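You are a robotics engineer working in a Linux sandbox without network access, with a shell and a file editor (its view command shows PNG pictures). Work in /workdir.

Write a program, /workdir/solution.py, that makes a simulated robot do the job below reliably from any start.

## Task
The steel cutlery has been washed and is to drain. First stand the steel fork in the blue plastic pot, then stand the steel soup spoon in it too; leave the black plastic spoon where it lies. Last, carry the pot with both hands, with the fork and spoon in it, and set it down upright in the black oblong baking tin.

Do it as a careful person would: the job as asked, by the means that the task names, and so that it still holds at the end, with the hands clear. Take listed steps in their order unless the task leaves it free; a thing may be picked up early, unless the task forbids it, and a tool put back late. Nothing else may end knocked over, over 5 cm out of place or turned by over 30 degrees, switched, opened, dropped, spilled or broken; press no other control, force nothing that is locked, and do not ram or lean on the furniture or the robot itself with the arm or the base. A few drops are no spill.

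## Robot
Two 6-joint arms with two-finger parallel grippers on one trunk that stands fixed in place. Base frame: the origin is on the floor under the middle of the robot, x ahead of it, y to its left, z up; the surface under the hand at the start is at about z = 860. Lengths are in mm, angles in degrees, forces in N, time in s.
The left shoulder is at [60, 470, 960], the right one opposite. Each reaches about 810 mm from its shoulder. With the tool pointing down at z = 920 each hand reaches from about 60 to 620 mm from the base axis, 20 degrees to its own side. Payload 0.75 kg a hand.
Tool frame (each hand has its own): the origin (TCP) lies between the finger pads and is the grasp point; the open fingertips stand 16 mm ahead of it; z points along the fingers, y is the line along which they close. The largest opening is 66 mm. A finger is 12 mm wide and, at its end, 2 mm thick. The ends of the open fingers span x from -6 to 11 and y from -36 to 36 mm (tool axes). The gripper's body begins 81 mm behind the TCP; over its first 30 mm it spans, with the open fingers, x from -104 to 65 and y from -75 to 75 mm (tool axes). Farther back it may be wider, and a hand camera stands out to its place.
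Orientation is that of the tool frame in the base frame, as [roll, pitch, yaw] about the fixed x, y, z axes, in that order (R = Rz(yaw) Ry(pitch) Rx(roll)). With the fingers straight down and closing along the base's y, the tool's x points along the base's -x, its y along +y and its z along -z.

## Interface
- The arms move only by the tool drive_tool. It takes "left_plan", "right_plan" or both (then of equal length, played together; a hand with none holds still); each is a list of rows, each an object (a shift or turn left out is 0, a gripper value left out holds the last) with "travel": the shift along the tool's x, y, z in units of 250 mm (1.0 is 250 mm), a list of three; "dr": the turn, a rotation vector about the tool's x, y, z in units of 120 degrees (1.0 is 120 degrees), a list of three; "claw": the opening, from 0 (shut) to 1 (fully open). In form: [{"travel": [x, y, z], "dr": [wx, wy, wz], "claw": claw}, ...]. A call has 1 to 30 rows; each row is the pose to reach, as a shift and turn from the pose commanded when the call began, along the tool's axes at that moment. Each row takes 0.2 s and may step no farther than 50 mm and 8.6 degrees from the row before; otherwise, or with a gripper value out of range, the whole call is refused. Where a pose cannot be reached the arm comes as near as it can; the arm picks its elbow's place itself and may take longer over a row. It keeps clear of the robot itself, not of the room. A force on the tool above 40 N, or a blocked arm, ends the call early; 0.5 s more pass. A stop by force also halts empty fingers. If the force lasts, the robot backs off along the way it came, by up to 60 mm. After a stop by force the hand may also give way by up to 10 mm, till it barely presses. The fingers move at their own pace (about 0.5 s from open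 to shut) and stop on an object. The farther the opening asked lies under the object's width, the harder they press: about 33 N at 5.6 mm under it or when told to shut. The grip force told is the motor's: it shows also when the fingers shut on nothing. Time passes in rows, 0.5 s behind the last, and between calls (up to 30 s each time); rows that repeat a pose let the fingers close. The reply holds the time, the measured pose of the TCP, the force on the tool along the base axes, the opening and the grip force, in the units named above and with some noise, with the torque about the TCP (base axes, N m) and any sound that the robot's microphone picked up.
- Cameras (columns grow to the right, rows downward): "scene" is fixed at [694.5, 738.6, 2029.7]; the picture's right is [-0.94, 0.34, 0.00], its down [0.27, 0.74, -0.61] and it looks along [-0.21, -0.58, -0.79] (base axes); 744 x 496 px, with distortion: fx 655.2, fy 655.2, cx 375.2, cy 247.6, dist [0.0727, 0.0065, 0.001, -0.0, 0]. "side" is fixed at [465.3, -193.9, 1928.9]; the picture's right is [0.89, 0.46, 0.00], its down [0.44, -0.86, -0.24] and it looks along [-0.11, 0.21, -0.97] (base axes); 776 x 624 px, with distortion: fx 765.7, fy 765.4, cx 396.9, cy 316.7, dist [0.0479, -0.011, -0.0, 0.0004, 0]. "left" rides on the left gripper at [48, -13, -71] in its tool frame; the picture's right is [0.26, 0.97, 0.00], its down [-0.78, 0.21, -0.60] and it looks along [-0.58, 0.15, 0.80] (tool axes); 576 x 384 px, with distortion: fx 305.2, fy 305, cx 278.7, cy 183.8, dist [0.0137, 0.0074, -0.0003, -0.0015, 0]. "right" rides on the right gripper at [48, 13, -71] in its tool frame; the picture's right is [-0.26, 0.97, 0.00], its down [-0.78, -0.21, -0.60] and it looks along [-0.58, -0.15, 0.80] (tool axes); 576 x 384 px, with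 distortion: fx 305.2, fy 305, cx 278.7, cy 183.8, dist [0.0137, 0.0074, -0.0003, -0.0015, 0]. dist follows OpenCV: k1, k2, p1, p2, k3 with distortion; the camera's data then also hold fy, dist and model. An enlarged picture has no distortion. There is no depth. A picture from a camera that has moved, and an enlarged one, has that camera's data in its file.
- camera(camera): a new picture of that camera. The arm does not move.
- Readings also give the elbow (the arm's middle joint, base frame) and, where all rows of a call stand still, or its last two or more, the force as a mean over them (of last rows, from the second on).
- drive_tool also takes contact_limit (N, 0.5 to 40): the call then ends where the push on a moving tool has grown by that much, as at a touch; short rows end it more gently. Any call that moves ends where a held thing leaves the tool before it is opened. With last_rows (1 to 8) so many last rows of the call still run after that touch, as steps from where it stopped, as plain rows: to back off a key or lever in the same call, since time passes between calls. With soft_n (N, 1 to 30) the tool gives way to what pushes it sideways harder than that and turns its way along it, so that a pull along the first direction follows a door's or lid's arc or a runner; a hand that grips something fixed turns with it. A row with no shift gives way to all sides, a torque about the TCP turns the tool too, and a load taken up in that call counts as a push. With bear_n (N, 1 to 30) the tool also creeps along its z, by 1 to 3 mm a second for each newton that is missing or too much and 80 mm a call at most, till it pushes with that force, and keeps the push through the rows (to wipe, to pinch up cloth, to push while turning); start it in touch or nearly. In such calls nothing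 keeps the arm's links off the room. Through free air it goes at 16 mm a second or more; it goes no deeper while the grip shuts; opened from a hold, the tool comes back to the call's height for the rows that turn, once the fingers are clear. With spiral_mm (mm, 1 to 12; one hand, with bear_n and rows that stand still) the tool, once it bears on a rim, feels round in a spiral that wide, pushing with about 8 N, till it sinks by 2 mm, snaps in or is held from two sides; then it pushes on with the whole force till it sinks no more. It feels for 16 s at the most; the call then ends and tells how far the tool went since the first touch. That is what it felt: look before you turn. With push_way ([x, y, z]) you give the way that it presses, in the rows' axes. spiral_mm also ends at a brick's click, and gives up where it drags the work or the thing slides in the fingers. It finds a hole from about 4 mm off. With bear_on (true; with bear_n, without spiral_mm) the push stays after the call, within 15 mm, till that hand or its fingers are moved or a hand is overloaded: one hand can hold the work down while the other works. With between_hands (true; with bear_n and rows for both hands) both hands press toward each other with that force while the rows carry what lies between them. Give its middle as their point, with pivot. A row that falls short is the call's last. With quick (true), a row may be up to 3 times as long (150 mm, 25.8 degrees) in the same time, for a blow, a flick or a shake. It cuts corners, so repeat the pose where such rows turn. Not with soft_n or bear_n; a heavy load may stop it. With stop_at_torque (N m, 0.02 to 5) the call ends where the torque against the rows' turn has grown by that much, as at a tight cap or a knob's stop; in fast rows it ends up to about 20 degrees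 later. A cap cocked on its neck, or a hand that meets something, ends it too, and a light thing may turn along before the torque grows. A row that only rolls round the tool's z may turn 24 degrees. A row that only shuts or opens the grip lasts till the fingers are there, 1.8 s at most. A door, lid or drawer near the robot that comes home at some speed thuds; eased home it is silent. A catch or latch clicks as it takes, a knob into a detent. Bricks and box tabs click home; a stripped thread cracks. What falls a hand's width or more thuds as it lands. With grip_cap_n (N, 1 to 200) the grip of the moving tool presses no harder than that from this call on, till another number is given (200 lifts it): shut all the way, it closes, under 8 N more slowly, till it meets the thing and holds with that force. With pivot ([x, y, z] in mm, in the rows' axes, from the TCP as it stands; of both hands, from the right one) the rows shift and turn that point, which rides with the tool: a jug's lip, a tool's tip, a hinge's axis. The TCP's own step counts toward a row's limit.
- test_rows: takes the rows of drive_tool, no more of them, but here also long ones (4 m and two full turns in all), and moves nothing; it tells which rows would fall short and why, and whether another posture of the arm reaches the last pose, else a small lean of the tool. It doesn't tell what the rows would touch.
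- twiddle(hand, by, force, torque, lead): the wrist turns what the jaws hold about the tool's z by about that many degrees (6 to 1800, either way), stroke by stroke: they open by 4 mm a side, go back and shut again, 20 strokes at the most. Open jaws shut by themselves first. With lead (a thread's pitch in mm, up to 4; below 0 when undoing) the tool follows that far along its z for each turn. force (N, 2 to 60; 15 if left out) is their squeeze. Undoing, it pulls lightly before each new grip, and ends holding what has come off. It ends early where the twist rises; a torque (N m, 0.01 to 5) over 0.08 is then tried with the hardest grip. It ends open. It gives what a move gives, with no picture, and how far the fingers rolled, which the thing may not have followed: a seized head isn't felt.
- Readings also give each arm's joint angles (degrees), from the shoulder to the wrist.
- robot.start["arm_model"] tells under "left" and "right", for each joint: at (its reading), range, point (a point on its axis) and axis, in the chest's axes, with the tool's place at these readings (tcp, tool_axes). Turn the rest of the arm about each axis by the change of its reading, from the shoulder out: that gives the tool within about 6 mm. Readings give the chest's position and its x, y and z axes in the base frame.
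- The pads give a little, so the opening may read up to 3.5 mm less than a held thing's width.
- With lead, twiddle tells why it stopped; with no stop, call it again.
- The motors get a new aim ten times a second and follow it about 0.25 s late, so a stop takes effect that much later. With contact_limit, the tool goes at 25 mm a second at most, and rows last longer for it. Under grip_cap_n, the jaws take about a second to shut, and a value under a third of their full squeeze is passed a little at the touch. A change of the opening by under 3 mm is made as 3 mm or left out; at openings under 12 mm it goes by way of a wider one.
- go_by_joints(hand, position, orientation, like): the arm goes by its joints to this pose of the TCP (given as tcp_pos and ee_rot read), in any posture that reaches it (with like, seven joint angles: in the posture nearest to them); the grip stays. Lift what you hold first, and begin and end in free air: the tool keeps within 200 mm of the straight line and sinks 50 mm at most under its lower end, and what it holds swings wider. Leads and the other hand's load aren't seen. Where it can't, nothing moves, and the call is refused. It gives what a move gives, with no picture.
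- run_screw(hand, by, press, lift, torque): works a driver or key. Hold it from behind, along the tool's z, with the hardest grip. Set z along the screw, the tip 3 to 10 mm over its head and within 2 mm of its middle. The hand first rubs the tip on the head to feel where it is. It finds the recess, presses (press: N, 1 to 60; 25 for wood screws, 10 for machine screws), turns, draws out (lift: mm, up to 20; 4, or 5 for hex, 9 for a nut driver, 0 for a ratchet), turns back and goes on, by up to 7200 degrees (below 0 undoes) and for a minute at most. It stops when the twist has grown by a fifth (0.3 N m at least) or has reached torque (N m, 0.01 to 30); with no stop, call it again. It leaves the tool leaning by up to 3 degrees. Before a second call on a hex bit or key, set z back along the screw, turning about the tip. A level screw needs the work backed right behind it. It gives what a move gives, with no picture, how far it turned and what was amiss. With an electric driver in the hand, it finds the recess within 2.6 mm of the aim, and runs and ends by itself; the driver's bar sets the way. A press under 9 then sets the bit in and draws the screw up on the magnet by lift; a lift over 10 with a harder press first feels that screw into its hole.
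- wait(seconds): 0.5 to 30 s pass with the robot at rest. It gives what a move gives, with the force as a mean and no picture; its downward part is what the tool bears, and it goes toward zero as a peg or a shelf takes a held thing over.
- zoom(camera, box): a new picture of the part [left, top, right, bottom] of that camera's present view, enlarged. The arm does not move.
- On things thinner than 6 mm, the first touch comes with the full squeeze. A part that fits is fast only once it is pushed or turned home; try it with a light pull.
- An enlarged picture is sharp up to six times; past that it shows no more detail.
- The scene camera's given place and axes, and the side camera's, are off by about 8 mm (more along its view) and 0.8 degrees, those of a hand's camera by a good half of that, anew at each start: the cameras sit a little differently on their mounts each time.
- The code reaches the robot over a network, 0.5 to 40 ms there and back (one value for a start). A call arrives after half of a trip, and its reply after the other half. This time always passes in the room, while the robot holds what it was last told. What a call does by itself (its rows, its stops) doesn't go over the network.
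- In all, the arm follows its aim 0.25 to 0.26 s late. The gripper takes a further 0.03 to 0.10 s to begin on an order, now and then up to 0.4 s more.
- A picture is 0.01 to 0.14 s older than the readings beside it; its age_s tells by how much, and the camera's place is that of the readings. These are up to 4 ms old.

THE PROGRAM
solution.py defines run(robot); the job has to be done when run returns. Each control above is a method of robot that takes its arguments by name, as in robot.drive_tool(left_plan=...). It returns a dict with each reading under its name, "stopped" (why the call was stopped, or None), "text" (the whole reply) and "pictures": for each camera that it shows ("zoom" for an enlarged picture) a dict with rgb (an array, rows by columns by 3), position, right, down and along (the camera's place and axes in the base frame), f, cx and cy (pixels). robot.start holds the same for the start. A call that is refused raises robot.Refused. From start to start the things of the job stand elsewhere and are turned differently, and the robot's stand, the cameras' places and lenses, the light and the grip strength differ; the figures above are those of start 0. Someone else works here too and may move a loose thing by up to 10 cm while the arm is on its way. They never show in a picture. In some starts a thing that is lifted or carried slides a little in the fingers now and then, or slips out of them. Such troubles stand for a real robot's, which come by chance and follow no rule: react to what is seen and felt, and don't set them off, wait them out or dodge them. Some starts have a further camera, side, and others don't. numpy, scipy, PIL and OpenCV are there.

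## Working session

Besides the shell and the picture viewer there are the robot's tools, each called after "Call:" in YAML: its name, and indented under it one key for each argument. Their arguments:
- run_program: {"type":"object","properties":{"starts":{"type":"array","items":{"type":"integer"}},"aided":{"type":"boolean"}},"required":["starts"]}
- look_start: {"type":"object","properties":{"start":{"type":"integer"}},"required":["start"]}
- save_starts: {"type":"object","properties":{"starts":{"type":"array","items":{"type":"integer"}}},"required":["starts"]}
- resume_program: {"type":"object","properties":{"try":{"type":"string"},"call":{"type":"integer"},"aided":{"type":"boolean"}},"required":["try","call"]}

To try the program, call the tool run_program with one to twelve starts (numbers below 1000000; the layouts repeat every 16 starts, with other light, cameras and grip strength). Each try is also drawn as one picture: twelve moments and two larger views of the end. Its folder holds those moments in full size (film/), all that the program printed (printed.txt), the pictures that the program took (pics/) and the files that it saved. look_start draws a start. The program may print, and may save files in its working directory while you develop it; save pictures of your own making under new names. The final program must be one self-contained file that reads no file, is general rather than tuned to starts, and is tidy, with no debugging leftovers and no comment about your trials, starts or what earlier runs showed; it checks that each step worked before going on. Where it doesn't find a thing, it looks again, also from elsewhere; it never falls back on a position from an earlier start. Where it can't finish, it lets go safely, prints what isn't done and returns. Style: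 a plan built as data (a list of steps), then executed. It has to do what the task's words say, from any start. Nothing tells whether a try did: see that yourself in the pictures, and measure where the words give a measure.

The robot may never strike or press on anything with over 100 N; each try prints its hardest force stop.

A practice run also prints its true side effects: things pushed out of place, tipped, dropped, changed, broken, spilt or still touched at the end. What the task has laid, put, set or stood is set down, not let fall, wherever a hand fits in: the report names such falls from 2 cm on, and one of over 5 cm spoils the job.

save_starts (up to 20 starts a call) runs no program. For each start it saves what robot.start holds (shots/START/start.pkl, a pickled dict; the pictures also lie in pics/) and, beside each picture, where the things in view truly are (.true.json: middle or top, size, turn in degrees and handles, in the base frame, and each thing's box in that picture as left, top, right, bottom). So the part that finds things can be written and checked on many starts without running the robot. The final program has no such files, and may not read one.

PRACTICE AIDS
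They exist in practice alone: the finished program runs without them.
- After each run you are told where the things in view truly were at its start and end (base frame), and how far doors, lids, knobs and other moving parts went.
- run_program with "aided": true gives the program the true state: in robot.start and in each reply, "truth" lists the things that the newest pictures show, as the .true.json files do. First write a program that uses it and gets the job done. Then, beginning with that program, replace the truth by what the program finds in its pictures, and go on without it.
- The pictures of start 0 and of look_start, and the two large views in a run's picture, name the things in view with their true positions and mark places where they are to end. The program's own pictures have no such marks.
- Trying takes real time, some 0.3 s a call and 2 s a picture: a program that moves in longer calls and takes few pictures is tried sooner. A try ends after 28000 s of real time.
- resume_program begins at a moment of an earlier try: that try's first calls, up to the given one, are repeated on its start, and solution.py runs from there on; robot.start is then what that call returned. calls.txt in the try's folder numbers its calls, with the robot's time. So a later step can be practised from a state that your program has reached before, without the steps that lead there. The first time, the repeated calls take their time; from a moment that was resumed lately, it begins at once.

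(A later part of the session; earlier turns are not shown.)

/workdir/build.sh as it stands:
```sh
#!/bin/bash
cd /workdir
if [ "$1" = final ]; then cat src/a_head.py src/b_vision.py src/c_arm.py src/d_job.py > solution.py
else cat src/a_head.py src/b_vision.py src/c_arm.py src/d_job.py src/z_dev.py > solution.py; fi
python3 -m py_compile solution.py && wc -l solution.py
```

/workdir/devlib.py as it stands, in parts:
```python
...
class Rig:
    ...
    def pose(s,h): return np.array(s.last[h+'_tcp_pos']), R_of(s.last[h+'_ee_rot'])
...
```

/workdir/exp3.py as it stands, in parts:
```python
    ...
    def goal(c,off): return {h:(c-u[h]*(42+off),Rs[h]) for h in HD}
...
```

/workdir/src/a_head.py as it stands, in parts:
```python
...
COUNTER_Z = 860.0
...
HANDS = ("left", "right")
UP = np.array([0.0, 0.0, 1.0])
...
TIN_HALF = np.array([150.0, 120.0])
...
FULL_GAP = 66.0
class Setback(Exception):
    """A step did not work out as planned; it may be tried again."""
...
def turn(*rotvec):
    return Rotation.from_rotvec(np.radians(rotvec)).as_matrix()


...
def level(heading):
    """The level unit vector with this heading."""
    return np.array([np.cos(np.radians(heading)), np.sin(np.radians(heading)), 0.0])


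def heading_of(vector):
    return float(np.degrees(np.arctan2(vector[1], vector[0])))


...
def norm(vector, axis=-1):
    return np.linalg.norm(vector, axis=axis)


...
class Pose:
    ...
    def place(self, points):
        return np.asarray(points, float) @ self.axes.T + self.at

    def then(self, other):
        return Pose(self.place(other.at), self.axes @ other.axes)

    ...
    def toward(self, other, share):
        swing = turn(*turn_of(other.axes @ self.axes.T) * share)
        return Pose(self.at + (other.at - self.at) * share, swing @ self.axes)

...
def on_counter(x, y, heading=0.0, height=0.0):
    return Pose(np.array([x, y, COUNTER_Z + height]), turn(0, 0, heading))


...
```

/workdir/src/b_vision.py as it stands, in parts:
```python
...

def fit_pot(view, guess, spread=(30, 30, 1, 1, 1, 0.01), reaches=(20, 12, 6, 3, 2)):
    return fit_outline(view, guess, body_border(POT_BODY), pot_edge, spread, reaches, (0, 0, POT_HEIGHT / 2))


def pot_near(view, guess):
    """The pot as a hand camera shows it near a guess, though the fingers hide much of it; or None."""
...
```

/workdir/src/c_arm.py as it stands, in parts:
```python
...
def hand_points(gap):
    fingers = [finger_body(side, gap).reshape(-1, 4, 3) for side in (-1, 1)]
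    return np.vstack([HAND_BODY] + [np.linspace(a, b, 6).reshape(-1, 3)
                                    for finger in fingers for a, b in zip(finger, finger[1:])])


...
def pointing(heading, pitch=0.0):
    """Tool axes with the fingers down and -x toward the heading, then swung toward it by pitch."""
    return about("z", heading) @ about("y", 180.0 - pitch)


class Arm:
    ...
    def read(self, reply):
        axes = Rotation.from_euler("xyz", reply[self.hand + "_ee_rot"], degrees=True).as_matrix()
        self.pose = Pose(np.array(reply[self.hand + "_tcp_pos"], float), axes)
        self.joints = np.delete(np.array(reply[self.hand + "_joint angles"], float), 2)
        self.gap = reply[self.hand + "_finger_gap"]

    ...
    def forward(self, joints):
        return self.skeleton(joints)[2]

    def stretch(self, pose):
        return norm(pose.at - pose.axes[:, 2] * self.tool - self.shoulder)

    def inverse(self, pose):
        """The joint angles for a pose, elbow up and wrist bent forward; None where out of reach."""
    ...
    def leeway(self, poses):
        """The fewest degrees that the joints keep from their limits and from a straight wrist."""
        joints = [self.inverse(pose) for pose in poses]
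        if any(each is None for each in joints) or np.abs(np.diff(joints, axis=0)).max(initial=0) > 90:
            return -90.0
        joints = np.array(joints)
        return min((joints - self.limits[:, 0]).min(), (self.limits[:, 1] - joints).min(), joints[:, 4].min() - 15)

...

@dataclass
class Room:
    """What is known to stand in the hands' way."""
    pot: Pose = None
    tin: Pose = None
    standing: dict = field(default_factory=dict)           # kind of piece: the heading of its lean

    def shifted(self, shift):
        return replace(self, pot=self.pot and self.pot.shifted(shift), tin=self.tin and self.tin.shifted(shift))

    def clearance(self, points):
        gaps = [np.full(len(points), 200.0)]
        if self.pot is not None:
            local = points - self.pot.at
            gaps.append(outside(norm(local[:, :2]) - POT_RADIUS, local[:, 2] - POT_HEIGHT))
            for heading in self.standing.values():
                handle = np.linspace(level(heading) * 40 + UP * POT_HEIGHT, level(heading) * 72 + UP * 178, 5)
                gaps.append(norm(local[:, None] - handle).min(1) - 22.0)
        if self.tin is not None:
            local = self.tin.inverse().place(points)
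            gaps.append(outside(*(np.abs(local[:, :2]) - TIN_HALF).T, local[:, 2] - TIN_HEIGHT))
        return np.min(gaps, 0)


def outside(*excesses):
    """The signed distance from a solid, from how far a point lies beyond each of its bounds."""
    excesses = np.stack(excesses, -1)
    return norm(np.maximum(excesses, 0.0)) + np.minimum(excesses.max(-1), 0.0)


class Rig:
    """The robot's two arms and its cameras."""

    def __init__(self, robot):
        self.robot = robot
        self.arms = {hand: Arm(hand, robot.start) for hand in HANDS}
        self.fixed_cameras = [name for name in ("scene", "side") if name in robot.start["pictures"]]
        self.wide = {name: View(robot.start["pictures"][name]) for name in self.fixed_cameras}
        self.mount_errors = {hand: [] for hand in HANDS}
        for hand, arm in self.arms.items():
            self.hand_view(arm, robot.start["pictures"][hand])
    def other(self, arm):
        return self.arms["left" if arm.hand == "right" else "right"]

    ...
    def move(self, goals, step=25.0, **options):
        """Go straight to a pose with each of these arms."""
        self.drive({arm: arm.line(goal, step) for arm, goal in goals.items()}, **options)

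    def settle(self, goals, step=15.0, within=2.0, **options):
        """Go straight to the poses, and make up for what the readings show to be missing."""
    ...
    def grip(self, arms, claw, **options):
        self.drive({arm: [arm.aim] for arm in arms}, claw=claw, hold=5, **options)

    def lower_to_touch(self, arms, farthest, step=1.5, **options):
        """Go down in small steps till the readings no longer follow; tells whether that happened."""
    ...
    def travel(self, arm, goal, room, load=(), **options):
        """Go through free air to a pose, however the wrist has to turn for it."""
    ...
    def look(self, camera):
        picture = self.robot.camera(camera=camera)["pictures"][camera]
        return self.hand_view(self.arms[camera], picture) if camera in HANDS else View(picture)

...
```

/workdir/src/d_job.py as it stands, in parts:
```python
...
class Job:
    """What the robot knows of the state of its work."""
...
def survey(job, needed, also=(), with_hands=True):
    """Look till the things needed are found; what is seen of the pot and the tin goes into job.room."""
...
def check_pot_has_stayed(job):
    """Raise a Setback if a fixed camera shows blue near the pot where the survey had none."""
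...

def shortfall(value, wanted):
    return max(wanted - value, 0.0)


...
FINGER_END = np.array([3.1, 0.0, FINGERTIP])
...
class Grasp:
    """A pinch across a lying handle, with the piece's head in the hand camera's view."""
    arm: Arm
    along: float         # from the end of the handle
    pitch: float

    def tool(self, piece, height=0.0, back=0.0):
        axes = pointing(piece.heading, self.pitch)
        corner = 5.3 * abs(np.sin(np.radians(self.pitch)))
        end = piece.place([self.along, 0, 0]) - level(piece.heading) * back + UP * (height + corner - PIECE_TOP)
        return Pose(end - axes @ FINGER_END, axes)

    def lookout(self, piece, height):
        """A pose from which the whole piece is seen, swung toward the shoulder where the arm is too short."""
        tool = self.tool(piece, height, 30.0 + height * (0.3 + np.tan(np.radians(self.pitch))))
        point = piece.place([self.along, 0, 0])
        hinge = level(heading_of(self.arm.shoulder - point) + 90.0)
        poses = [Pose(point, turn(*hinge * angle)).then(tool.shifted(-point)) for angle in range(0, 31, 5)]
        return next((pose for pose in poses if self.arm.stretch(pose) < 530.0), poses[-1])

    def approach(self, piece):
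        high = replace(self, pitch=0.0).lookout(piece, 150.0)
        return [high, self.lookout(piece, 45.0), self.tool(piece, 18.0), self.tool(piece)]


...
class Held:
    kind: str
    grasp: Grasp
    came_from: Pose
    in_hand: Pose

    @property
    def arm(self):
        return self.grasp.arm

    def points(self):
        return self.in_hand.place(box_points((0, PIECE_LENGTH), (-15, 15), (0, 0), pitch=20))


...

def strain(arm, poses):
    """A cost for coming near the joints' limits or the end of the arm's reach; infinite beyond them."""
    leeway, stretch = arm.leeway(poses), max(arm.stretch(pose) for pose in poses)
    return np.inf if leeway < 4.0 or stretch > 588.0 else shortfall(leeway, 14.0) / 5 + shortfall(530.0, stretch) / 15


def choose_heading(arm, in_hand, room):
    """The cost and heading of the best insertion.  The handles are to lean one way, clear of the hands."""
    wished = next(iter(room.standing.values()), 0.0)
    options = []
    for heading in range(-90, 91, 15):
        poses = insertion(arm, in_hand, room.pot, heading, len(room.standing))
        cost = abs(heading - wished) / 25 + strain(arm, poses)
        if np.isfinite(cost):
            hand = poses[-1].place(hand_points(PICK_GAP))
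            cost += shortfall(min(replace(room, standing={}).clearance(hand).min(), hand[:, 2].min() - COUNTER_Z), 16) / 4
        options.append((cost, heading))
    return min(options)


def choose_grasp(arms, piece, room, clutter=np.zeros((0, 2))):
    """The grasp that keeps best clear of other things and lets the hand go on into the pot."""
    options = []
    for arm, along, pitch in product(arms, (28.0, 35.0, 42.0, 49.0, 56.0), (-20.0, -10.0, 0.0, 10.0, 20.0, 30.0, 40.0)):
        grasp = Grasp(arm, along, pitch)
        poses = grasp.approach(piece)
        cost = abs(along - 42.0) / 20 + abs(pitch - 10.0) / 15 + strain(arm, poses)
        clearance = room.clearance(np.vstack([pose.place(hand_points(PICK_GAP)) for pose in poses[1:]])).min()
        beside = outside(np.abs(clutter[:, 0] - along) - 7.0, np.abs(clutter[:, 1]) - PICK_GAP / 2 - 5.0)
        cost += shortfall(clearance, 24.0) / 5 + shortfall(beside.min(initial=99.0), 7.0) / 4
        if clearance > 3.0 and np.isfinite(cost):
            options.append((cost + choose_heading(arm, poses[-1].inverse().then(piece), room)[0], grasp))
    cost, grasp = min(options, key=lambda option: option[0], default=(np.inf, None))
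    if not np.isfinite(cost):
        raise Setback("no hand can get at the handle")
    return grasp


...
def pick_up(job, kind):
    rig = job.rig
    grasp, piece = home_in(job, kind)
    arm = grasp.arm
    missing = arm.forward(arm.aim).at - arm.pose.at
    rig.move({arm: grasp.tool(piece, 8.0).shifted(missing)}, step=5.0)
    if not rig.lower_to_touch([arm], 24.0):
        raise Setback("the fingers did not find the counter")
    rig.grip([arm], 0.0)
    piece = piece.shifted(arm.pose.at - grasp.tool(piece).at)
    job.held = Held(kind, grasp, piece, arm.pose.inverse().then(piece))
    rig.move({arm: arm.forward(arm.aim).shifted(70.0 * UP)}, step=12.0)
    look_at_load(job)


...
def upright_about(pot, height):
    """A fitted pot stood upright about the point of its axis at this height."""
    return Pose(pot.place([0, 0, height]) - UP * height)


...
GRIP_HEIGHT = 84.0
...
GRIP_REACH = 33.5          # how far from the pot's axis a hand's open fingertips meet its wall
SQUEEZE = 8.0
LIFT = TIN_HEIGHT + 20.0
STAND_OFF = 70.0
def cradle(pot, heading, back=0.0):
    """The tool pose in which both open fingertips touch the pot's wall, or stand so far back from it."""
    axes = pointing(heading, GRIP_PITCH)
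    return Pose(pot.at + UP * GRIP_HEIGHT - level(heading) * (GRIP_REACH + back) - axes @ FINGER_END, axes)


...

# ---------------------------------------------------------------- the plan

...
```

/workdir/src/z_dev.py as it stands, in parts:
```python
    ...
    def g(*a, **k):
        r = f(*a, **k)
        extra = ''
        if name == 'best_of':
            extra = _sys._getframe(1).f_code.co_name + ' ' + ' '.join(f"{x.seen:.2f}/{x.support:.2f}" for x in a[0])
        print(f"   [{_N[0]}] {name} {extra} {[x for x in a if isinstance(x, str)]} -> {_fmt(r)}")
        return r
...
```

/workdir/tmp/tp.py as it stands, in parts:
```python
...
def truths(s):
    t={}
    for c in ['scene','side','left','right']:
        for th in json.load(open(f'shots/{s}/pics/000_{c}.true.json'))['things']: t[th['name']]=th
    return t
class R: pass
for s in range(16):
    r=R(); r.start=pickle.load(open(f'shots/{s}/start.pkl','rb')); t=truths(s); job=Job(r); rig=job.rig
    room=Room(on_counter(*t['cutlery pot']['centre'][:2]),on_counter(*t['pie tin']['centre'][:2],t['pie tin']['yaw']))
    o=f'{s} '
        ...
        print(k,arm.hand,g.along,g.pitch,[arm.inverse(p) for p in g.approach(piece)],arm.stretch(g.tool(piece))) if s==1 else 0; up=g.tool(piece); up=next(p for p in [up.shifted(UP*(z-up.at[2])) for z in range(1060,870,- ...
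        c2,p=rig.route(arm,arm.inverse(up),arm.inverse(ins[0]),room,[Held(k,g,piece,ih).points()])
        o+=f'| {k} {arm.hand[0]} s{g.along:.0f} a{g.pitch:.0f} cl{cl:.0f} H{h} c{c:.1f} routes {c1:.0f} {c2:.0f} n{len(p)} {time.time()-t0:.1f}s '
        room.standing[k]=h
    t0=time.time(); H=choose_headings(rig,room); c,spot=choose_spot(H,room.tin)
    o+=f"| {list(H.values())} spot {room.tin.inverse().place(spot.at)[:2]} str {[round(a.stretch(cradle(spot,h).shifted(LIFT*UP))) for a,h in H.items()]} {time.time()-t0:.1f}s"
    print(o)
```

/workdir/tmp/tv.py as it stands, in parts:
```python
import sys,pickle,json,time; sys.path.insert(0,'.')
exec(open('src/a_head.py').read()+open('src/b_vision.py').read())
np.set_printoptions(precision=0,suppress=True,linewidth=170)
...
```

```bash
cd /workdir && python3 - <<'EOF'
d=open('src/d_job.py').read()
d=d.replace('''    pitch: float

    def tool(self, piece, height=0.0, back=0.0):
        axes = pointing(piece.heading, self.pitch)''','''    pitch: float
    skew: float = 0.0    # for where the wrist cannot turn all the way; the pads then turn the piece

    def in_hand(self, piece):
        return replace(self, skew=0.0).tool(piece).inverse().then(piece)

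    def tool(self, piece, height=0.0, back=0.0):
        axes = pointing(piece.heading + self.skew, self.pitch)''')
d=d.replace('''    return np.inf if leeway < 4.0 or stretch > 588.0 else shortfall(leeway, 14.0) / 5 + shortfall(530.0, stretch) / 15''','''    if leeway < 3.0 or stretch > 588.0:
        return np.inf
    return shortfall(leeway, 10.0) / 6 + (shortfall(520.0, stretch) / 28) ** 2''')
old=d[d.index("    for arm, along, pitch in product(arms"):d.index("        clearance = room.clearance(np.vstack([pose.place")]
new='''    for arm, along, pitch, skew in product(arms, range(28, 57, 7), range(-20, 41, 10), (0.0, -11.0, 11.0)):
        grasp = Grasp(arm, along, pitch, skew)
        poses = grasp.approach(piece)
        cost = abs(along - 42.0) / 20 + abs(pitch - 10.0) / 15 + abs(skew) / 4 + strain(arm, poses)
        if not np.isfinite(cost):
            continue
'''
d=d.replace(old,new)
d=d.replace('''        if clearance > 3.0 and np.isfinite(cost):
            options.append((cost + choose_heading(arm, poses[-1].inverse().then(piece), room)[0], grasp))''','''        if clearance > 3.0:
            options.append((cost + choose_heading(arm, grasp.in_hand(piece), room)[0], grasp))''')
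d=d.replace('''    piece = piece.shifted(arm.pose.at - grasp.tool(piece).at)
    job.held = Held(kind, grasp, piece, arm.pose.inverse().then(piece))''','''    job.held = Held(kind, arm, arm.pose.then(grasp.in_hand(piece)), grasp.in_hand(piece))''')
d=d.replace('''    grasp: Grasp
    came_from: Pose
    in_hand: Pose

    @property
    def arm(self):
        return self.grasp.arm
''','''    arm: Arm
    came_from: Pose
    in_hand: Pose
''')
open('src/d_job.py','w').write(d)
t=open('tmp/tp.py').read()
import re
t=re.sub(r"print\(k,arm.hand.*?else 0; ","",t).replace("Held(k,g,piece,ih)","Held(k,arm,piece,ih)").replace("<575","<588").replace("a{g.pitch:.0f}","a{g.pitch:.0f} k{g.skew:.0f}")
open('tmp/tp.py','w').write(t)
EOF
python3 tmp/tp.py
```

```text
[24, 10, 18, 18] [ 67. -39. 121.   0.  99.  -0.]
[24, 10, 18, 18] [ 67. -39. 121.   0.  99.  -0.]
0 park 53 park 150 z1060 st330 | fork l s42 a10 k0 cl54 H0 c0.0 routes 151 45 n22 0.4s z1060 st504 | spoon r s42 a0 k0 cl35 H30 c2.0 routes 83 41 n70 0.4s | [-70, 70] spot [-25.  48.] str [527, 542] 0.2s
1 park 152 park 152 z1060 st324 | fork l s35 a-20 k0 cl27 H0 c2.7 routes 35 48 n61 0.3s z1060 st441 | spoon r s35 a-10 k0 cl88 H45 c3.3 routes 108 44 n75 0.3s | [-70, 80] spot [-50.  48.] str [519, 568] 0.2s
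2 park 152 park 152 z1060 st314 | fork l s42 a10 k0 cl74 H0 c0.0 routes 151 52 n23 0.5s z1060 st453 | spoon r s42 a0 k0 cl28 H30 c1.8 routes 151 45 n50 0.7s | [-80, 80] spot [-75.   0.] str [512, 524] 0.2s
3 park 112 park 152 z1060 st478 | fork l s49 a0 k0 cl6 H-15 c0.6 routes 52 48 n65 0.2s z1060 st428 | spoon r s35 a-10 k0 cl22 H-15 c0.1 routes 35 45 n48 0.3s | [-80, 70] spot [25. 48.] str [576, 549] 0.2s
4 park 104 park 152 z1060 st402 | fork l s42 a10 k0 cl45 H-15 c0.7 routes 149 45 n44 0.4s z1060 st339 | spoon r s42 a10 k0 cl101 H30 c1.8 routes 150 45 n48 0.4s | [-80, 90] spot [-25. -24.] str [534, 532] 0.3s
5 park 152 park 152 z1060 st222 | fork l s28 a40 k-11 cl14 H0 c0.2 routes 68 53 n41 0.2s z1060 st422 | spoon r s35 a-10 k0 cl76 H45 c2.5 routes 125 43 n27 0.3s | [-80, 90] spot [ 25. -48.] str [511, 539] 0.3s
6 park 114 park 152 z1060 st432 | fork l s49 a10 k0 cl23 H0 c0.0 routes 66 48 n61 0.5s z1060 st416 | spoon r s42 a0 k0 cl57 H30 c2.0 routes 150 51 n35 0.4s | [-70, 80] spot [ 0. 24.] str [523, 516] 0.3sTraceback (most recent call last):
  File "/workdir/tmp/tp.py", line 26, in <module>
    t0=time.time(); H=choose_headings(rig,room); c,spot=choose_spot(H,room.tin)
                      ~~~~~~~~~~~~~~~^^^^^^^^^^
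  File "<string>", line 1172, in choose_headings
Setback: the two hands cannot reach both the pot and the tin
```

```bash
cd /workdir && cat > tmp/tq.py <<'EOF'
exec(open('tmp/tp.py').read().split('for s in range(16)')[0])
for s in (7,12):
    r=R(); r.start=pickle.load(open(f'shots/{s}/start.pkl','rb')); t=truths(s); job=Job(r); rig=job.rig
    room=Room(on_counter(*t['cutlery pot']['centre'][:2]),on_counter(*t['pie tin']['centre'][:2],t['pie tin']['yaw']))
    arm=rig.arms['right']
    for x,y in ((75,-48),(75,0),(75,48)):
        spot=Pose(room.tin.place([x,y,0]))
        for GRIP_PITCH in (55.,65.,75.):
            print(s,spot.at,GRIP_PITCH,[(h,round(arm.stretch(cradle(spot,h).shifted(LIFT*UP))),arm.inverse(cradle(spot,h).shifted(LIFT*UP))[3:] if arm.inverse(cradle(spot,h).shifted(LIFT*UP)) is not None else None) for h in (40,50,60,70,80)])
EOF
python3 tmp/tq.py | sed 's/array//g'
python3 - <<'EOF'
exec(open('/workdir/tmp/tp.py').read().split('for s in range(16)')[0].replace("'src/","'/workdir/src/"))
import os; os.chdir('/workdir')
s=3
r=R(); r.start=pickle.load(open(f'shots/{s}/start.pkl','rb')); t=truths(s); job=Job(r); rig=job.rig
room=Room(on_counter(*t['cutlery pot']['centre'][:2]),on_counter(*t['pie tin']['centre'][:2],t['pie tin']['yaw']))
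piece=on_counter(*t['fork']['centre'][:2],t['fork']['yaw'],5).then(Pose(np.array([-95.,0,0])))
for h,arm in rig.arms.items():
  for a in (-20,-10,0,10):
    g=Grasp(arm,42,a); print(h,a,[(round(arm.leeway([p])),round(arm.stretch(p)),round(room.clearance(p.place(hand_points(36))).min())) for p in g.approach(piece)],choose_heading(arm,g.in_hand(piece),room))
EOF
```

```text
7 [581.  82. 860.] 55.0 [(40, 577, ([-13.,  35.,  16.])), (50, 576, ([ 7., 34., -8.])), (60, 582, ([ 24.,  39., -30.])), (70, 597, ([ 34.,  51., -42.])), (80, 619, None)]
7 [581.  82. 860.] 65.0 [(40, 550, ([-32.,  17.,  35.])), (50, 548, ([ 18.,  14., -19.])), (60, 556, ([ 47.,  24., -53.])), (70, 573, ([ 55.,  37., -64.])), (80, 598, ([ 55.,  53., -64.]))]
7 [581.  82. 860.] 75.0 [(40, 530, ([-110.,   10.,  113.])), (50, 528, ([ 130.,    6., -131.])), (60, 537, ([  95.,   19., -100.])), (70, 555, ([ 84.,  32., -92.])), (80, 582, ([ 76.,  47., -85.]))]
7 [625. 101. 860.] 55.0 [(40, 619, None), (50, 618, None), (60, 626, None), (70, 642, None), (80, 664, None)]
7 [625. 101. 860.] 65.0 [(40, 592, ([-15.,  27.,  17.])), (50, 592, ([ 14.,  26., -15.])), (60, 601, ([ 32.,  36., -36.])), (70, 619, None), (80, 644, None)]
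7 [625. 101. 860.] 75.0 [(40, 572, ([-53.,   9.,  54.])), (50, 572, ([ 50.,   9., -51.])), (60, 582, ([ 66.,  22., -70.])), (70, 601, ([ 62.,  38., -66.])), (80, 628, None)]
7 [669. 120. 860.] 55.0 [(40, 661, None), (50, 662, None), (60, 671, None), (70, 687, None), (80, 710, None)]
7 [669. 120. 860.] 65.0 [(40, 635, None), (50, 636, None), (60, 646, None), (70, 664, None), (80, 690, None)]
7 [669. 120. 860.] 75.0 [(40, 616, None), (50, 617, None), (60, 627, None), (70, 647, None), (80, 675, None)]
12 [595. 123. 860.] 55.0 [(40, 616, None), (50, 613, None), (60, 619, None), (70, 632, None), (80, 653, None)]
12 [595. 123. 860.] 65.0 [(40, 589, ([-23.,  27.,  25.])), (50, 586, ([ 7., 24., -7.])), (60, 593, ([ 31.,  31., -34.])), (70, 608, None), (80, 632, None)]
12 [595. 123. 860.] 75.0 [(40, 569, ([-66.,  12.,  68.])), (50, 566, ([ 36.,   5., -37.])), (60, 574, ([ 69.,  18., -73.])), (70, 590, ([ 67.,  33., -73.])), (80, 616, None)]
12 [642. 130. 860.] 55.0 [(40, 650, None), (50, 650, None), (60, 657, None), (70, 672, None), (80, 694, None)]
12 [642. 130. 860.] 65.0 [(40, 624, None), (50, 623, None), (60, 632, None), (70, 649, None), (80, 673, None)]
12 [642. 130. 860.] 75.0 [(40, 605, None), (50, 604, None), (60, 613, None), (70, 632, None), (80, 658, None)]
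12 [690. 136. 860.] 55.0 [(40, 687, None), (50, 688, None), (60, 696, None), (70, 713, None), (80, 735, None)]
12 [690. 136. 860.] 65.0 [(40, 661, None), (50, 662, None), (60, 672, None), (70, 690, None), (80, 716, None)]
12 [690. 136. 860.] 75.0 [(40, 642, None), (50, 643, None), (60, 654, None), (70, 674, None), (80, 701, None)]
left -20 [(11, 522, 50), (22, 452, 29), (26, 420, 30), (24, 415, 30)] (np.float64(4.732476399529263), 0)
left -10 [(11, 522, 50), (16, 495, 14), (19, 455, 14), (19, 450, 14)] (np.float64(1.9428412846905645), -15)
left 0 [(11, 522, 50), (13, 516, 3), (15, 489, 0), (15, 485, 0)] (np.float64(0.6592106342730595), -15)
left 10 [(11, 522, 50), (10, 516, 4), (13, 523, -12), (12, 519, -15)] (np.float64(1.2000186209583947), -30)
right -20 [(49, 519, 11), (34, 535, -16), (-90, 677, 30), (-90, 674, 30)] (np.float64(4.397798407693131), 0)
right -10 [(49, 519, 11), (37, 520, -21), (-90, 650, 14), (-90, 647, 14)] (np.float64(1.3428412846905644), 0)
right 0 [(49, 519, 11), (36, 530, -23), (-90, 622, 0), (-90, 618, 0)] (0.0, 0)
right 10 [(49, 519, 11), (38, 519, -31), (15, 594, -12), (15, 590, -15)] (0.0, 0)
```

```bash
cd /workdir && python3 - <<'EOF'
d=open('src/d_job.py').read()
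i=d.index('@dataclass\nclass Carry:'); j=d.index('# ---------------------------------------------------------------- the plan')
new='''@dataclass
class Carry:
    """The pot pressed between the two open hands.  All but pot and origin is told in the pot's axes."""
    headings: dict
    aims: dict           # the tool poses aimed at
    readings: dict       # the tools' places as they were read at first
    origin: Pose         # where the pot was taken, by the fixed cameras
    pot: Pose
    trims: dict = field(default_factory=dict)

    @property
    def across(self):
        """The way from the left hand to the right one."""
        left, right = self.readings.values()
        return self.pot.axes @ level(heading_of(right - left))


def choose_spot(headings, pot, tin):
    """The cost and pose of the best spot in the tin: as near its middle as both arms reach with ease.
    The pot may be turned on the way, which lets the farther arm reach straighter."""
    grid = np.array(list(product(np.linspace(-82, 82, 9), np.linspace(-54, 54, 7), [0.0])))
    places, options = tin.place(grid) * [1, 1, 0] + UP * COUNTER_Z, []
    for twist in (-30.0, -15.0, 0.0, 15.0, 30.0):
        costs = norm(grid / [82, 54, 1]) ** 2 + abs(twist) / 40
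        for arm, heading in headings.items():
            tool = cradle(Pose(LIFT * UP), heading + twist)
            costs += overreach(arm.stretch(Pose(tool.at + places, tool.axes)))
        spot = Pose(places[costs.argmin()], turn(0, 0, twist))
        way = [pot.toward(spot, share).shifted(LIFT * UP) for share in np.linspace(0, 1, 6)] + [spot]
        options.append((costs.min() + sum(cramp(arm, [cradle(pose, heading) for pose in way] + [cradle(spot, heading, 40.0)])
                                          for arm, heading in headings.items()), spot))
    return min(options, key=lambda option: option[0])


def choose_headings(rig, room):
    """From where each hand is to come at the pot: as nearly opposite as the arms' reach allows."""
    options = []
    for left, right in product(range(-110, -39, 10), range(40, 111, 10)):
        headings = dict(zip(rig.arms.values(), (left, right)))
        cost = ((180 - right + left) / 36) ** 2 if 130 <= right - left <= 180 else np.inf
        for arm, heading in headings.items():
            back = cradle(room.pot, heading, STAND_OFF)
            cost += strain(arm, [back.shifted(110.0 * UP), back.shifted(55.0 * UP), back, cradle(room.pot, heading)])
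        if np.isfinite(cost):
            options.append((cost + choose_spot(headings, room.pot, room.tin)[0], headings))
    cost, headings = min(options, key=lambda option: option[0], default=(np.inf, None))
    if not np.isfinite(cost):
        raise Setback("the two hands cannot reach both the pot and the tin")
    return headings


def take_pot(job, _):
    rig = job.rig
    survey(job, ("pot", "tin"))
    headings = choose_headings(rig, job.room)
    pots = dict.fromkeys(headings, job.room.pot)
    for arm, heading in headings.items():
        rig.travel(arm, cradle(pots[arm], heading, STAND_OFF).shifted(110.0 * UP), job.room, claw=1.0)
    for back in (STAND_OFF, 30.0):
        check_pot_has_stayed(job)
        rig.settle({arm: cradle(pots[arm], heading, back) for arm, heading in headings.items()})
        for arm in headings:
            pot = pot_near(rig.look(arm.hand), pots[arm])
            if not pot:
                raise Setback(f"the pot is not before the {arm.hand} hand")
            pots[arm] = upright_about(pot, GRIP_HEIGHT)
    rig.settle({arm: cradle(pots[arm], heading, 8.0) for arm, heading in headings.items()}, step=8.0)
    rig.move({arm: arm.forward(arm.aim).shifted(level(heading) * 8.0) for arm, heading in headings.items()}, step=3.0)
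    pot = Pose(np.mean([pose.at for pose in pots.values()], 0))
    job.carry = carry = Carry(headings, {arm: pot.inverse().then(arm.forward(arm.aim)) for arm in headings},
                              {arm: arm.pose.at - pot.at for arm in headings}, job.room.pot, pot)
    for share in (0.5, 1.0):
        squeeze(carry, share * SQUEEZE)
        rig.grip(headings, 1.0)
    rig.grip(headings, 1.0 - 4.0 / FULL_GAP)
    carry.readings = {arm: arm.pose.at - pot.at for arm in headings}
    for arm in headings:
        rig.look(arm.hand)


def squeeze(carry, force):
    for arm in carry.headings:
        arm.push = -arm.side * force * carry.across


def shift_pot(job, goal, stride):
    """Carry the pot to a pose in short moves, keeping the hands level with each other."""
    carry, begin = job.carry, job.carry.pot
    left, right = carry.headings
    for share in np.linspace(0, 1, int(norm(goal.at - begin.at) / stride) + 2)[1:]:
        carry.pot = pot = begin.toward(goal, share)
        squeeze(carry, SQUEEZE)
        job.rig.move({arm: pot.then(aim).shifted(carry.trims.get(arm, 0.0)) for arm, aim in carry.aims.items()},
                     step=stride / 3, hold=0)
        misses = {arm: pot.place(reading) - arm.pose.at for arm, reading in carry.readings.items()}
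        closed = (misses[right] - misses[left]) @ carry.across
        for arm, miss in misses.items():
            miss = miss - arm.side * carry.across * closed / 2
            carry.trims[arm] = np.clip(carry.trims.get(arm, 0.0) + 0.6 * miss, -15.0, 15.0)


def carry_pot(job, _):
    rig, carry = job.rig, job.carry
    offset = carry.pot.at - carry.origin.at
    shift_pot(job, carry.pot.shifted(LIFT * UP), 9.0)
    for arm in carry.headings:
        rig.look(arm.hand)
    spot = choose_spot(carry.headings, carry.origin, job.room.tin)[1]
    shift_pot(job, spot.shifted(offset + LIFT * UP), 24.0)
    for camera in (*HANDS, *rig.wide):
        rig.look(camera)
    shift_pot(job, spot.shifted(offset + 16.0 * UP), 9.0)
    job.room.pot = Pose(spot.at)
    set_pot_down(job)
    found = survey(job, ("pot", "tin"))
    job.pot_in_tin = bool(np.all(np.abs(found["tin"].inverse().place(found["pot"].at)[:2]) < TIN_HALF - 40.0))
    if not job.pot_in_tin:
        raise Setback("the pot does not stand in the tin")


def set_pot_down(job):
    rig, carry = job.rig, job.carry
    rig.lower_to_touch(carry.headings, 36.0, step=2.0)
    squeeze(carry, 0.0)
    rig.grip(carry.headings, 1.0)
    job.carry = None
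    rig.move({arm: arm.forward(arm.aim).shifted(8.0 * UP - 45.0 * carry.pot.axes @ level(heading))
              for arm, heading in carry.headings.items()}, step=8.0)


'''
d=d[:i]+new+d[j:]
d=d.replace('''    axes = pointing(heading, GRIP_PITCH)
    return Pose(pot.at + UP * GRIP_HEIGHT - level(heading) * (GRIP_REACH + back) - axes @ FINGER_END, axes)''','''    axes = pointing(heading, GRIP_PITCH)
    return pot.then(Pose(UP * GRIP_HEIGHT - level(heading) * (GRIP_REACH + back) - axes @ FINGER_END, axes))''')
i=d.index('def strain('); j=d.index('def choose_heading(')
d=d[:i]+d[j:]
d=d.replace('''def shortfall(value, wanted):
    return max(wanted - value, 0.0)
''','''def penalty(value, wanted, scale):
    """A cost that grows quickly as a value falls short of what is wanted."""
    return (np.maximum(wanted - value, 0.0) / scale) ** 2


def cramp(arm, poses):
    """A cost for coming near the joints' limits; infinite beyond them."""
    leeway = arm.leeway(poses)
    return penalty(leeway, 12.0, 7.0) if leeway > 3.0 else np.inf


def overreach(stretch):
    """A cost for a long reach, where the joints' friction reads as a large force."""
    return np.where(stretch < 590.0, penalty(520.0, stretch, 26.0), np.inf)


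def strain(arm, poses):
    return cramp(arm, poses) + overreach(max(arm.stretch(pose) for pose in poses))
''')
d=d.replace("cost += shortfall(min(replace(room, standing={}).clearance(hand).min(), hand[:, 2].min() - COUNTER_Z), 16) / 4","clearance = min(replace(room, standing={}).clearance(hand).min(), hand[:, 2].min() - COUNTER_Z)\n            cost += penalty(clearance, 16.0, 5.0)")
d=d.replace("cost += shortfall(clearance, 24.0) / 5 + shortfall(beside.min(initial=99.0), 7.0) / 4","cost += penalty(clearance, 24.0, 7.5) + penalty(beside.min(initial=99.0), 7.0, 7.0)")
open('src/d_job.py','w').write(d)
c=open('src/c_arm.py').read()
c=c.replace("joints[:, 4].min() - 15)","joints[:, 4].min() - 7)")
open('src/c_arm.py','w').write(c)
b=open('src/b_vision.py').read()
b=b.replace("spread=(30, 30, 1, 1, 1, 0.01)","spread=(30, 30, 0.3, 0.1, 0.1, 0.01)")
open('src/b_vision.py','w').write(b)
t=open('tmp/tp.py').read()
t=t.replace("choose_spot(H,room.tin)","choose_spot(H,room.pot,room.tin)").replace("spot {room","tw{spot.heading:.0f} c{c:.1f} spot {room")
open('tmp/tp.py','w').write(t)
EOF
python3 tmp/tp.py
```

```text
[24, 10, 18, 18] [ 67. -39. 121.   0.  99.  -0.]
[24, 10, 18, 18] [ 67. -39. 121.   0.  99.  -0.]
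0 park 53 park 150 z1060 st330 | fork l s42 a10 k0 cl54 H0 c0.0 routes 151 45 n22 0.5s z1060 st504 | spoon r s42 a0 k0 cl35 H45 c1.9 routes 83 42 n74 0.4s | [-70, 70] tw0 c1.8 spot [-20.  54.] str [520, 538] 0.2s
1 park 152 park 152 z1060 st351 | fork l s42 a-10 k0 cl20 H0 c1.2 routes 35 48 n59 0.3s z1060 st434 | spoon r s42 a-10 k0 cl95 H45 c2.8 routes 115 44 n75 0.4s | [-60, 80] tw-15 c1.7 spot [-41.  54.] str [523, 528] 0.2s
2 park 152 park 152 z1060 st314 | fork l s42 a10 k0 cl74 H0 c0.0 routes 151 52 n23 0.5s z1060 st453 | spoon r s42 a0 k0 cl28 H45 c1.8 routes 151 45 n54 0.8s | [-80, 80] tw0 c0.9 spot [-62.   0.] str [523, 535] 0.2s
3 park 112 park 152 z1060 st450 | fork l s42 a-10 k0 cl14 H-15 c1.8 routes 49 48 n63 0.3s z1060 st417 | spoon r s28 a-20 k-11 cl26 H-15 c2.5 routes 35 41 n50 0.4s | [-80, 70] tw15 c5.0 spot [-41.  54.] str [554, 553] 0.2s
4 park 104 park 152 z1060 st402 | fork l s42 a10 k0 cl45 H-15 c0.7 routes 149 45 n44 0.5s z1060 st339 | spoon r s42 a10 k0 cl101 H30 c1.8 routes 150 45 n48 0.5s | [-70, 90] tw0 c0.2 spot [  0. -18.] str [528, 526] 0.2s
5 park 152 park 152 z1060 st222 | fork l s28 a40 k-11 cl14 H0 c0.2 routes 68 53 n41 0.2s z1060 st419 | spoon r s42 a-10 k0 cl80 H45 c2.8 routes 126 44 n28 0.4s | [-70, 90] tw-15 c0.8 spot [  0. -36.] str [523, 514] 0.2s
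6 park 114 park 152 z1060 st432 | fork l s49 a10 k0 cl23 H0 c0.0 routes 66 48 n61 0.6s z1060 st416 | spoon r s42 a0 k0 cl57 H45 c2.0 routes 150 41 n39 0.4s | [-70, 80] tw0 c0.2 spot [ 0. 18.] str [527, 521] 0.2s
7 park 152 park 152 z1060 st456 | fork l s28 a20 k11 cl18 H0 c0.5 routes 87 41 n20 0.4s z1060 st393 | spoon r s42 a0 k0 cl99 H30 c1.5 routes 150 40 n53 0.5s | [-70, 80] tw-15 c4.7 spot [ 62. -54.] str [530, 562] 0.2s
8 park 107 park 152 z1060 st407 | fork l s42 a0 k0 cl27 H0 c0.0 routes 58 45 n26 0.5s z1060 st412 | spoon r s42 a0 k0 cl86 H45 c2.0 routes 151 41 n36 0.4s | [-70, 80] tw-15 c3.2 spot [ 82. -54.] str [508, 544] 0.2s
9 park 152 park 152 z1060 st330 | fork l s42 a10 k0 cl37 H0 c0.0 routes 151 52 n23 0.5s z1060 st456 | spoon r s42 a-10 k0 cl74 H45 c3.4 routes 134 44 n72 0.4s | [-70, 80] tw-15 c1.2 spot [ 20. -36.] str [529, 532] 0.2s
10 park 152 park 152 z1060 st336 | fork l s42 a10 k0 cl26 H0 c0.0 routes 136 51 n23 0.5s z1045 st521 | spoon r s42 a-10 k0 cl73 H45 c5.9 routes 151 43 n37 0.4s | [-70, 80] tw-15 c2.0 spot [ 62. -54.] str [524, 526] 0.2s
11 park 152 park 152 z1060 st272 | fork l s42 a10 k0 cl59 H0 c0.0 routes 152 45 n32 0.6s z1060 st450 | spoon r s42 a0 k0 cl134 H45 c2.1 routes 150 45 n22 0.4s | [-70, 80] tw-15 c4.8 spot [ 41. -54.] str [555, 548] 0.2s
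12 park 152 park 152 z1060 st302 | fork l s42 a10 k0 cl29 H0 c0.0 routes 137 50 n23 0.5s z1045 st527 | spoon l s42 a10 k0 cl82 H0 c0.0 routes 79 40 n27 0.5s | [-50, 90] tw-30 c9.0 spot [ 82. -54.] str [525, 584] 0.1s
13 park 54 park 152 z1060 st377 | fork l s42 a10 k0 cl48 H0 c0.0 routes 138 45 n42 0.5s z1060 st429 | spoon r s42 a0 k0 cl78 H30 c1.5 routes 87 41 n70 0.4s | [-80, 80] tw0 c1.4 spot [-41.  54.] str [526, 528] 0.2s
14 park 152 park 152 z1060 st402 | fork l s42 a10 k0 cl28 H0 c0.0 routes 101 45 n18 0.5s z1060 st403 | spoon r s42 a0 k0 cl61 H30 c1.6 routes 151 51 n37 0.4s | [-80, 70] tw0 c0.9 spot [-21.  36.] str [521, 529] 0.2s
15 park 24 park 152 z1060 st404 | fork l s42 a0 k0 cl129 H-30 c1.3 routes 150 40 n26 0.4s z1060 st516 | spoon l s42 a0 k0 cl36 H-45 c0.7 routes 120 42 n75 0.8s | [-70, 80] tw0 c1.5 spot [-41. -54.] str [530, 525] 0.2s
```

```bash
cd /workdir && ./build.sh
```

```text
1406 solution.py
```

Call:
run_program:
  starts: [0]
  aided: true

```text
start 0: the program ran to its end; ended at 116 s after 104 calls; force stops 1, the hardest at 50 N; side effects: fork is still touched; fork was dropped, not set down; picture: runs/007_start0/film.png
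truly, at the start (base frame, mm): fork middle [294.0, 180.0, 863.0], turned -90.0 degrees; cutlery pot middle [372.0, 57.0, 918.0], turned -92.0 degrees; soup spoon middle [368.0, -143.0, 863.0], turned -97.0 degrees; pie tin middle [631.0, 47.0, 877.0], turned 99.0 degrees; salad spoon middle [324.0, 350.0, 863.0], turned -90.0 degrees
truly, at the end (base frame, mm): fork middle [140.0, 281.0, 836.0], turned -67.0 degrees; cutlery pot middle [372.0, 57.0, 918.0], turned -92.0 degrees; soup spoon middle [368.0, -143.0, 863.0], turned -97.0 degrees; pie tin middle [631.0, 47.0, 877.0], turned 99.0 degrees; salad spoon middle [324.0, 350.0, 863.0], turned -90.0 degrees
truly, parts that move: cutlery drawer slides from 0 (shut) to 351 (open) mm: 0 at the start, 0 to 0 on the way, 0 at the end
se  ['fork'] -> None
   [82] recognise  ['fork'] -> None
   [83] recognise  ['fork'] -> None
   [84] recognise  ['fork'] -> None
   [84] best_of sight 1.00/1.00 [] -> <[376.2  64.2 859.9] h0 t0.0>
   [84] best_of find_tin 1.00/1.00 1.00/0.41 1.00/0.43 [] -> <[635.1  55.  859.2] h99 t0.1>
   [85] recognise  ['fork'] -> None
   [86] recognise  ['fork'] -> None
   [87] recognise  ['fork'] -> None
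   [88] recognise  ['fork'] -> None
[89] t=99.8 travel<viewpoints<survey l n=16 p=[ 189.7  202.3 1152.8] d=[-0.3  2.3  2.8] dR=[-0.5 -0.4 -0.2] F=[-2.8, 10.7, -11.6] gap=66.0 g=0.1
   [90] best_of find_tin 0.55/0.74 [] -> <[589.3  73.8 860. ] h8 t0.2>
   [90] recognise  ['fork'] -> <[756.4 200.8 867.6] h-83 t4.4>
[91] t=104.2 travel<park<survey l n=16 p=[ 121.   330.1 1076.9] d=[1.  0.1 1.9] dR=[-0.6 -0.5  0.3] F=[2.4, -8.7, 8.1] gap=66.0 g=0.0
   [91] survey  [] -> {tin: <[628.4  38.2 859.5] h99 t1.7>, fork: <[756.4 200.8 867.6] h-83 t4.4>, pot: <[367.8  48.1 859.9] h-0 t0.0>}
Could not pick up the fork: no hand can get at the handle.
== pick up the fork
   [93] best_of sight 1.00/1.00 [] -> <[376.2  64.2 859.9] h0 t0.0>
   [93] best_of find_tin 1.00/1.00 1.00/0.41 1.00/0.43 [] -> <[635.1  55.  859.2] h99 t0.1>
   [94] recognise  ['fork'] -> None
   [95] recognise  ['fork'] -> None
   [96] recognise  ['fork'] -> None
   [97] recognise  ['fork'] -> None
   [97] best_of sight 1.00/1.00 [] -> <[367.9  48.3 859.9] h-0 t0.0>
   [97] best_of find_tin 1.00/0.80 1.00/0.40 1.00/0.41 [] -> <[628.4  38.2 859.5] h99 t1.7>
   [98] recognise  ['fork'] -> None
   [99] recognise  ['fork'] -> None
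   [100] recognise  ['fork'] -> None
   [101] recognise  ['fork'] -> None
[102] t=111.5 travel<viewpoints<survey l n=16 p=[ 188.3  200.1 1153.3] d=[-1.7  0.1  3.3] dR=[-0.4 -0.3 -0.2] F=[-2.2, 10.8, -12.3] gap=66.0 g=0.0
   [103] best_of find_tin 0.56/0.73 [] -> <[589.7  74.4 859.8] h8 t0.1>
   [103] recognise  ['fork'] -> <[771.2  12.3 875.4] h98 t5.7>
[104] t=116.0 travel<park<survey l n=16 p=[ 120.8  329.  1076.8] d=[ 0.8 -1.   1.8] dR=[-0.5 -0.4  0.2] F=[4.3, -7.4, 8.0] gap=66.0 g=0.0
   [104] survey  [] -> {tin: <[635.1  55.  859.2] h99 t0.1>, fork: <[771.2  12.3 875.4] h98 t5.7>, pot: <[376.2  64.2 859.9] h0 t0.0>}
Could not pick up the fork: no hand can get at the handle.
== take the left hand away
== take the right hand away
Not done: pick up the fork; stand the fork in the pot; pick up the spoon; stand the spoon in the pot; take the pot in both hands; set the pot down in the tin.
```

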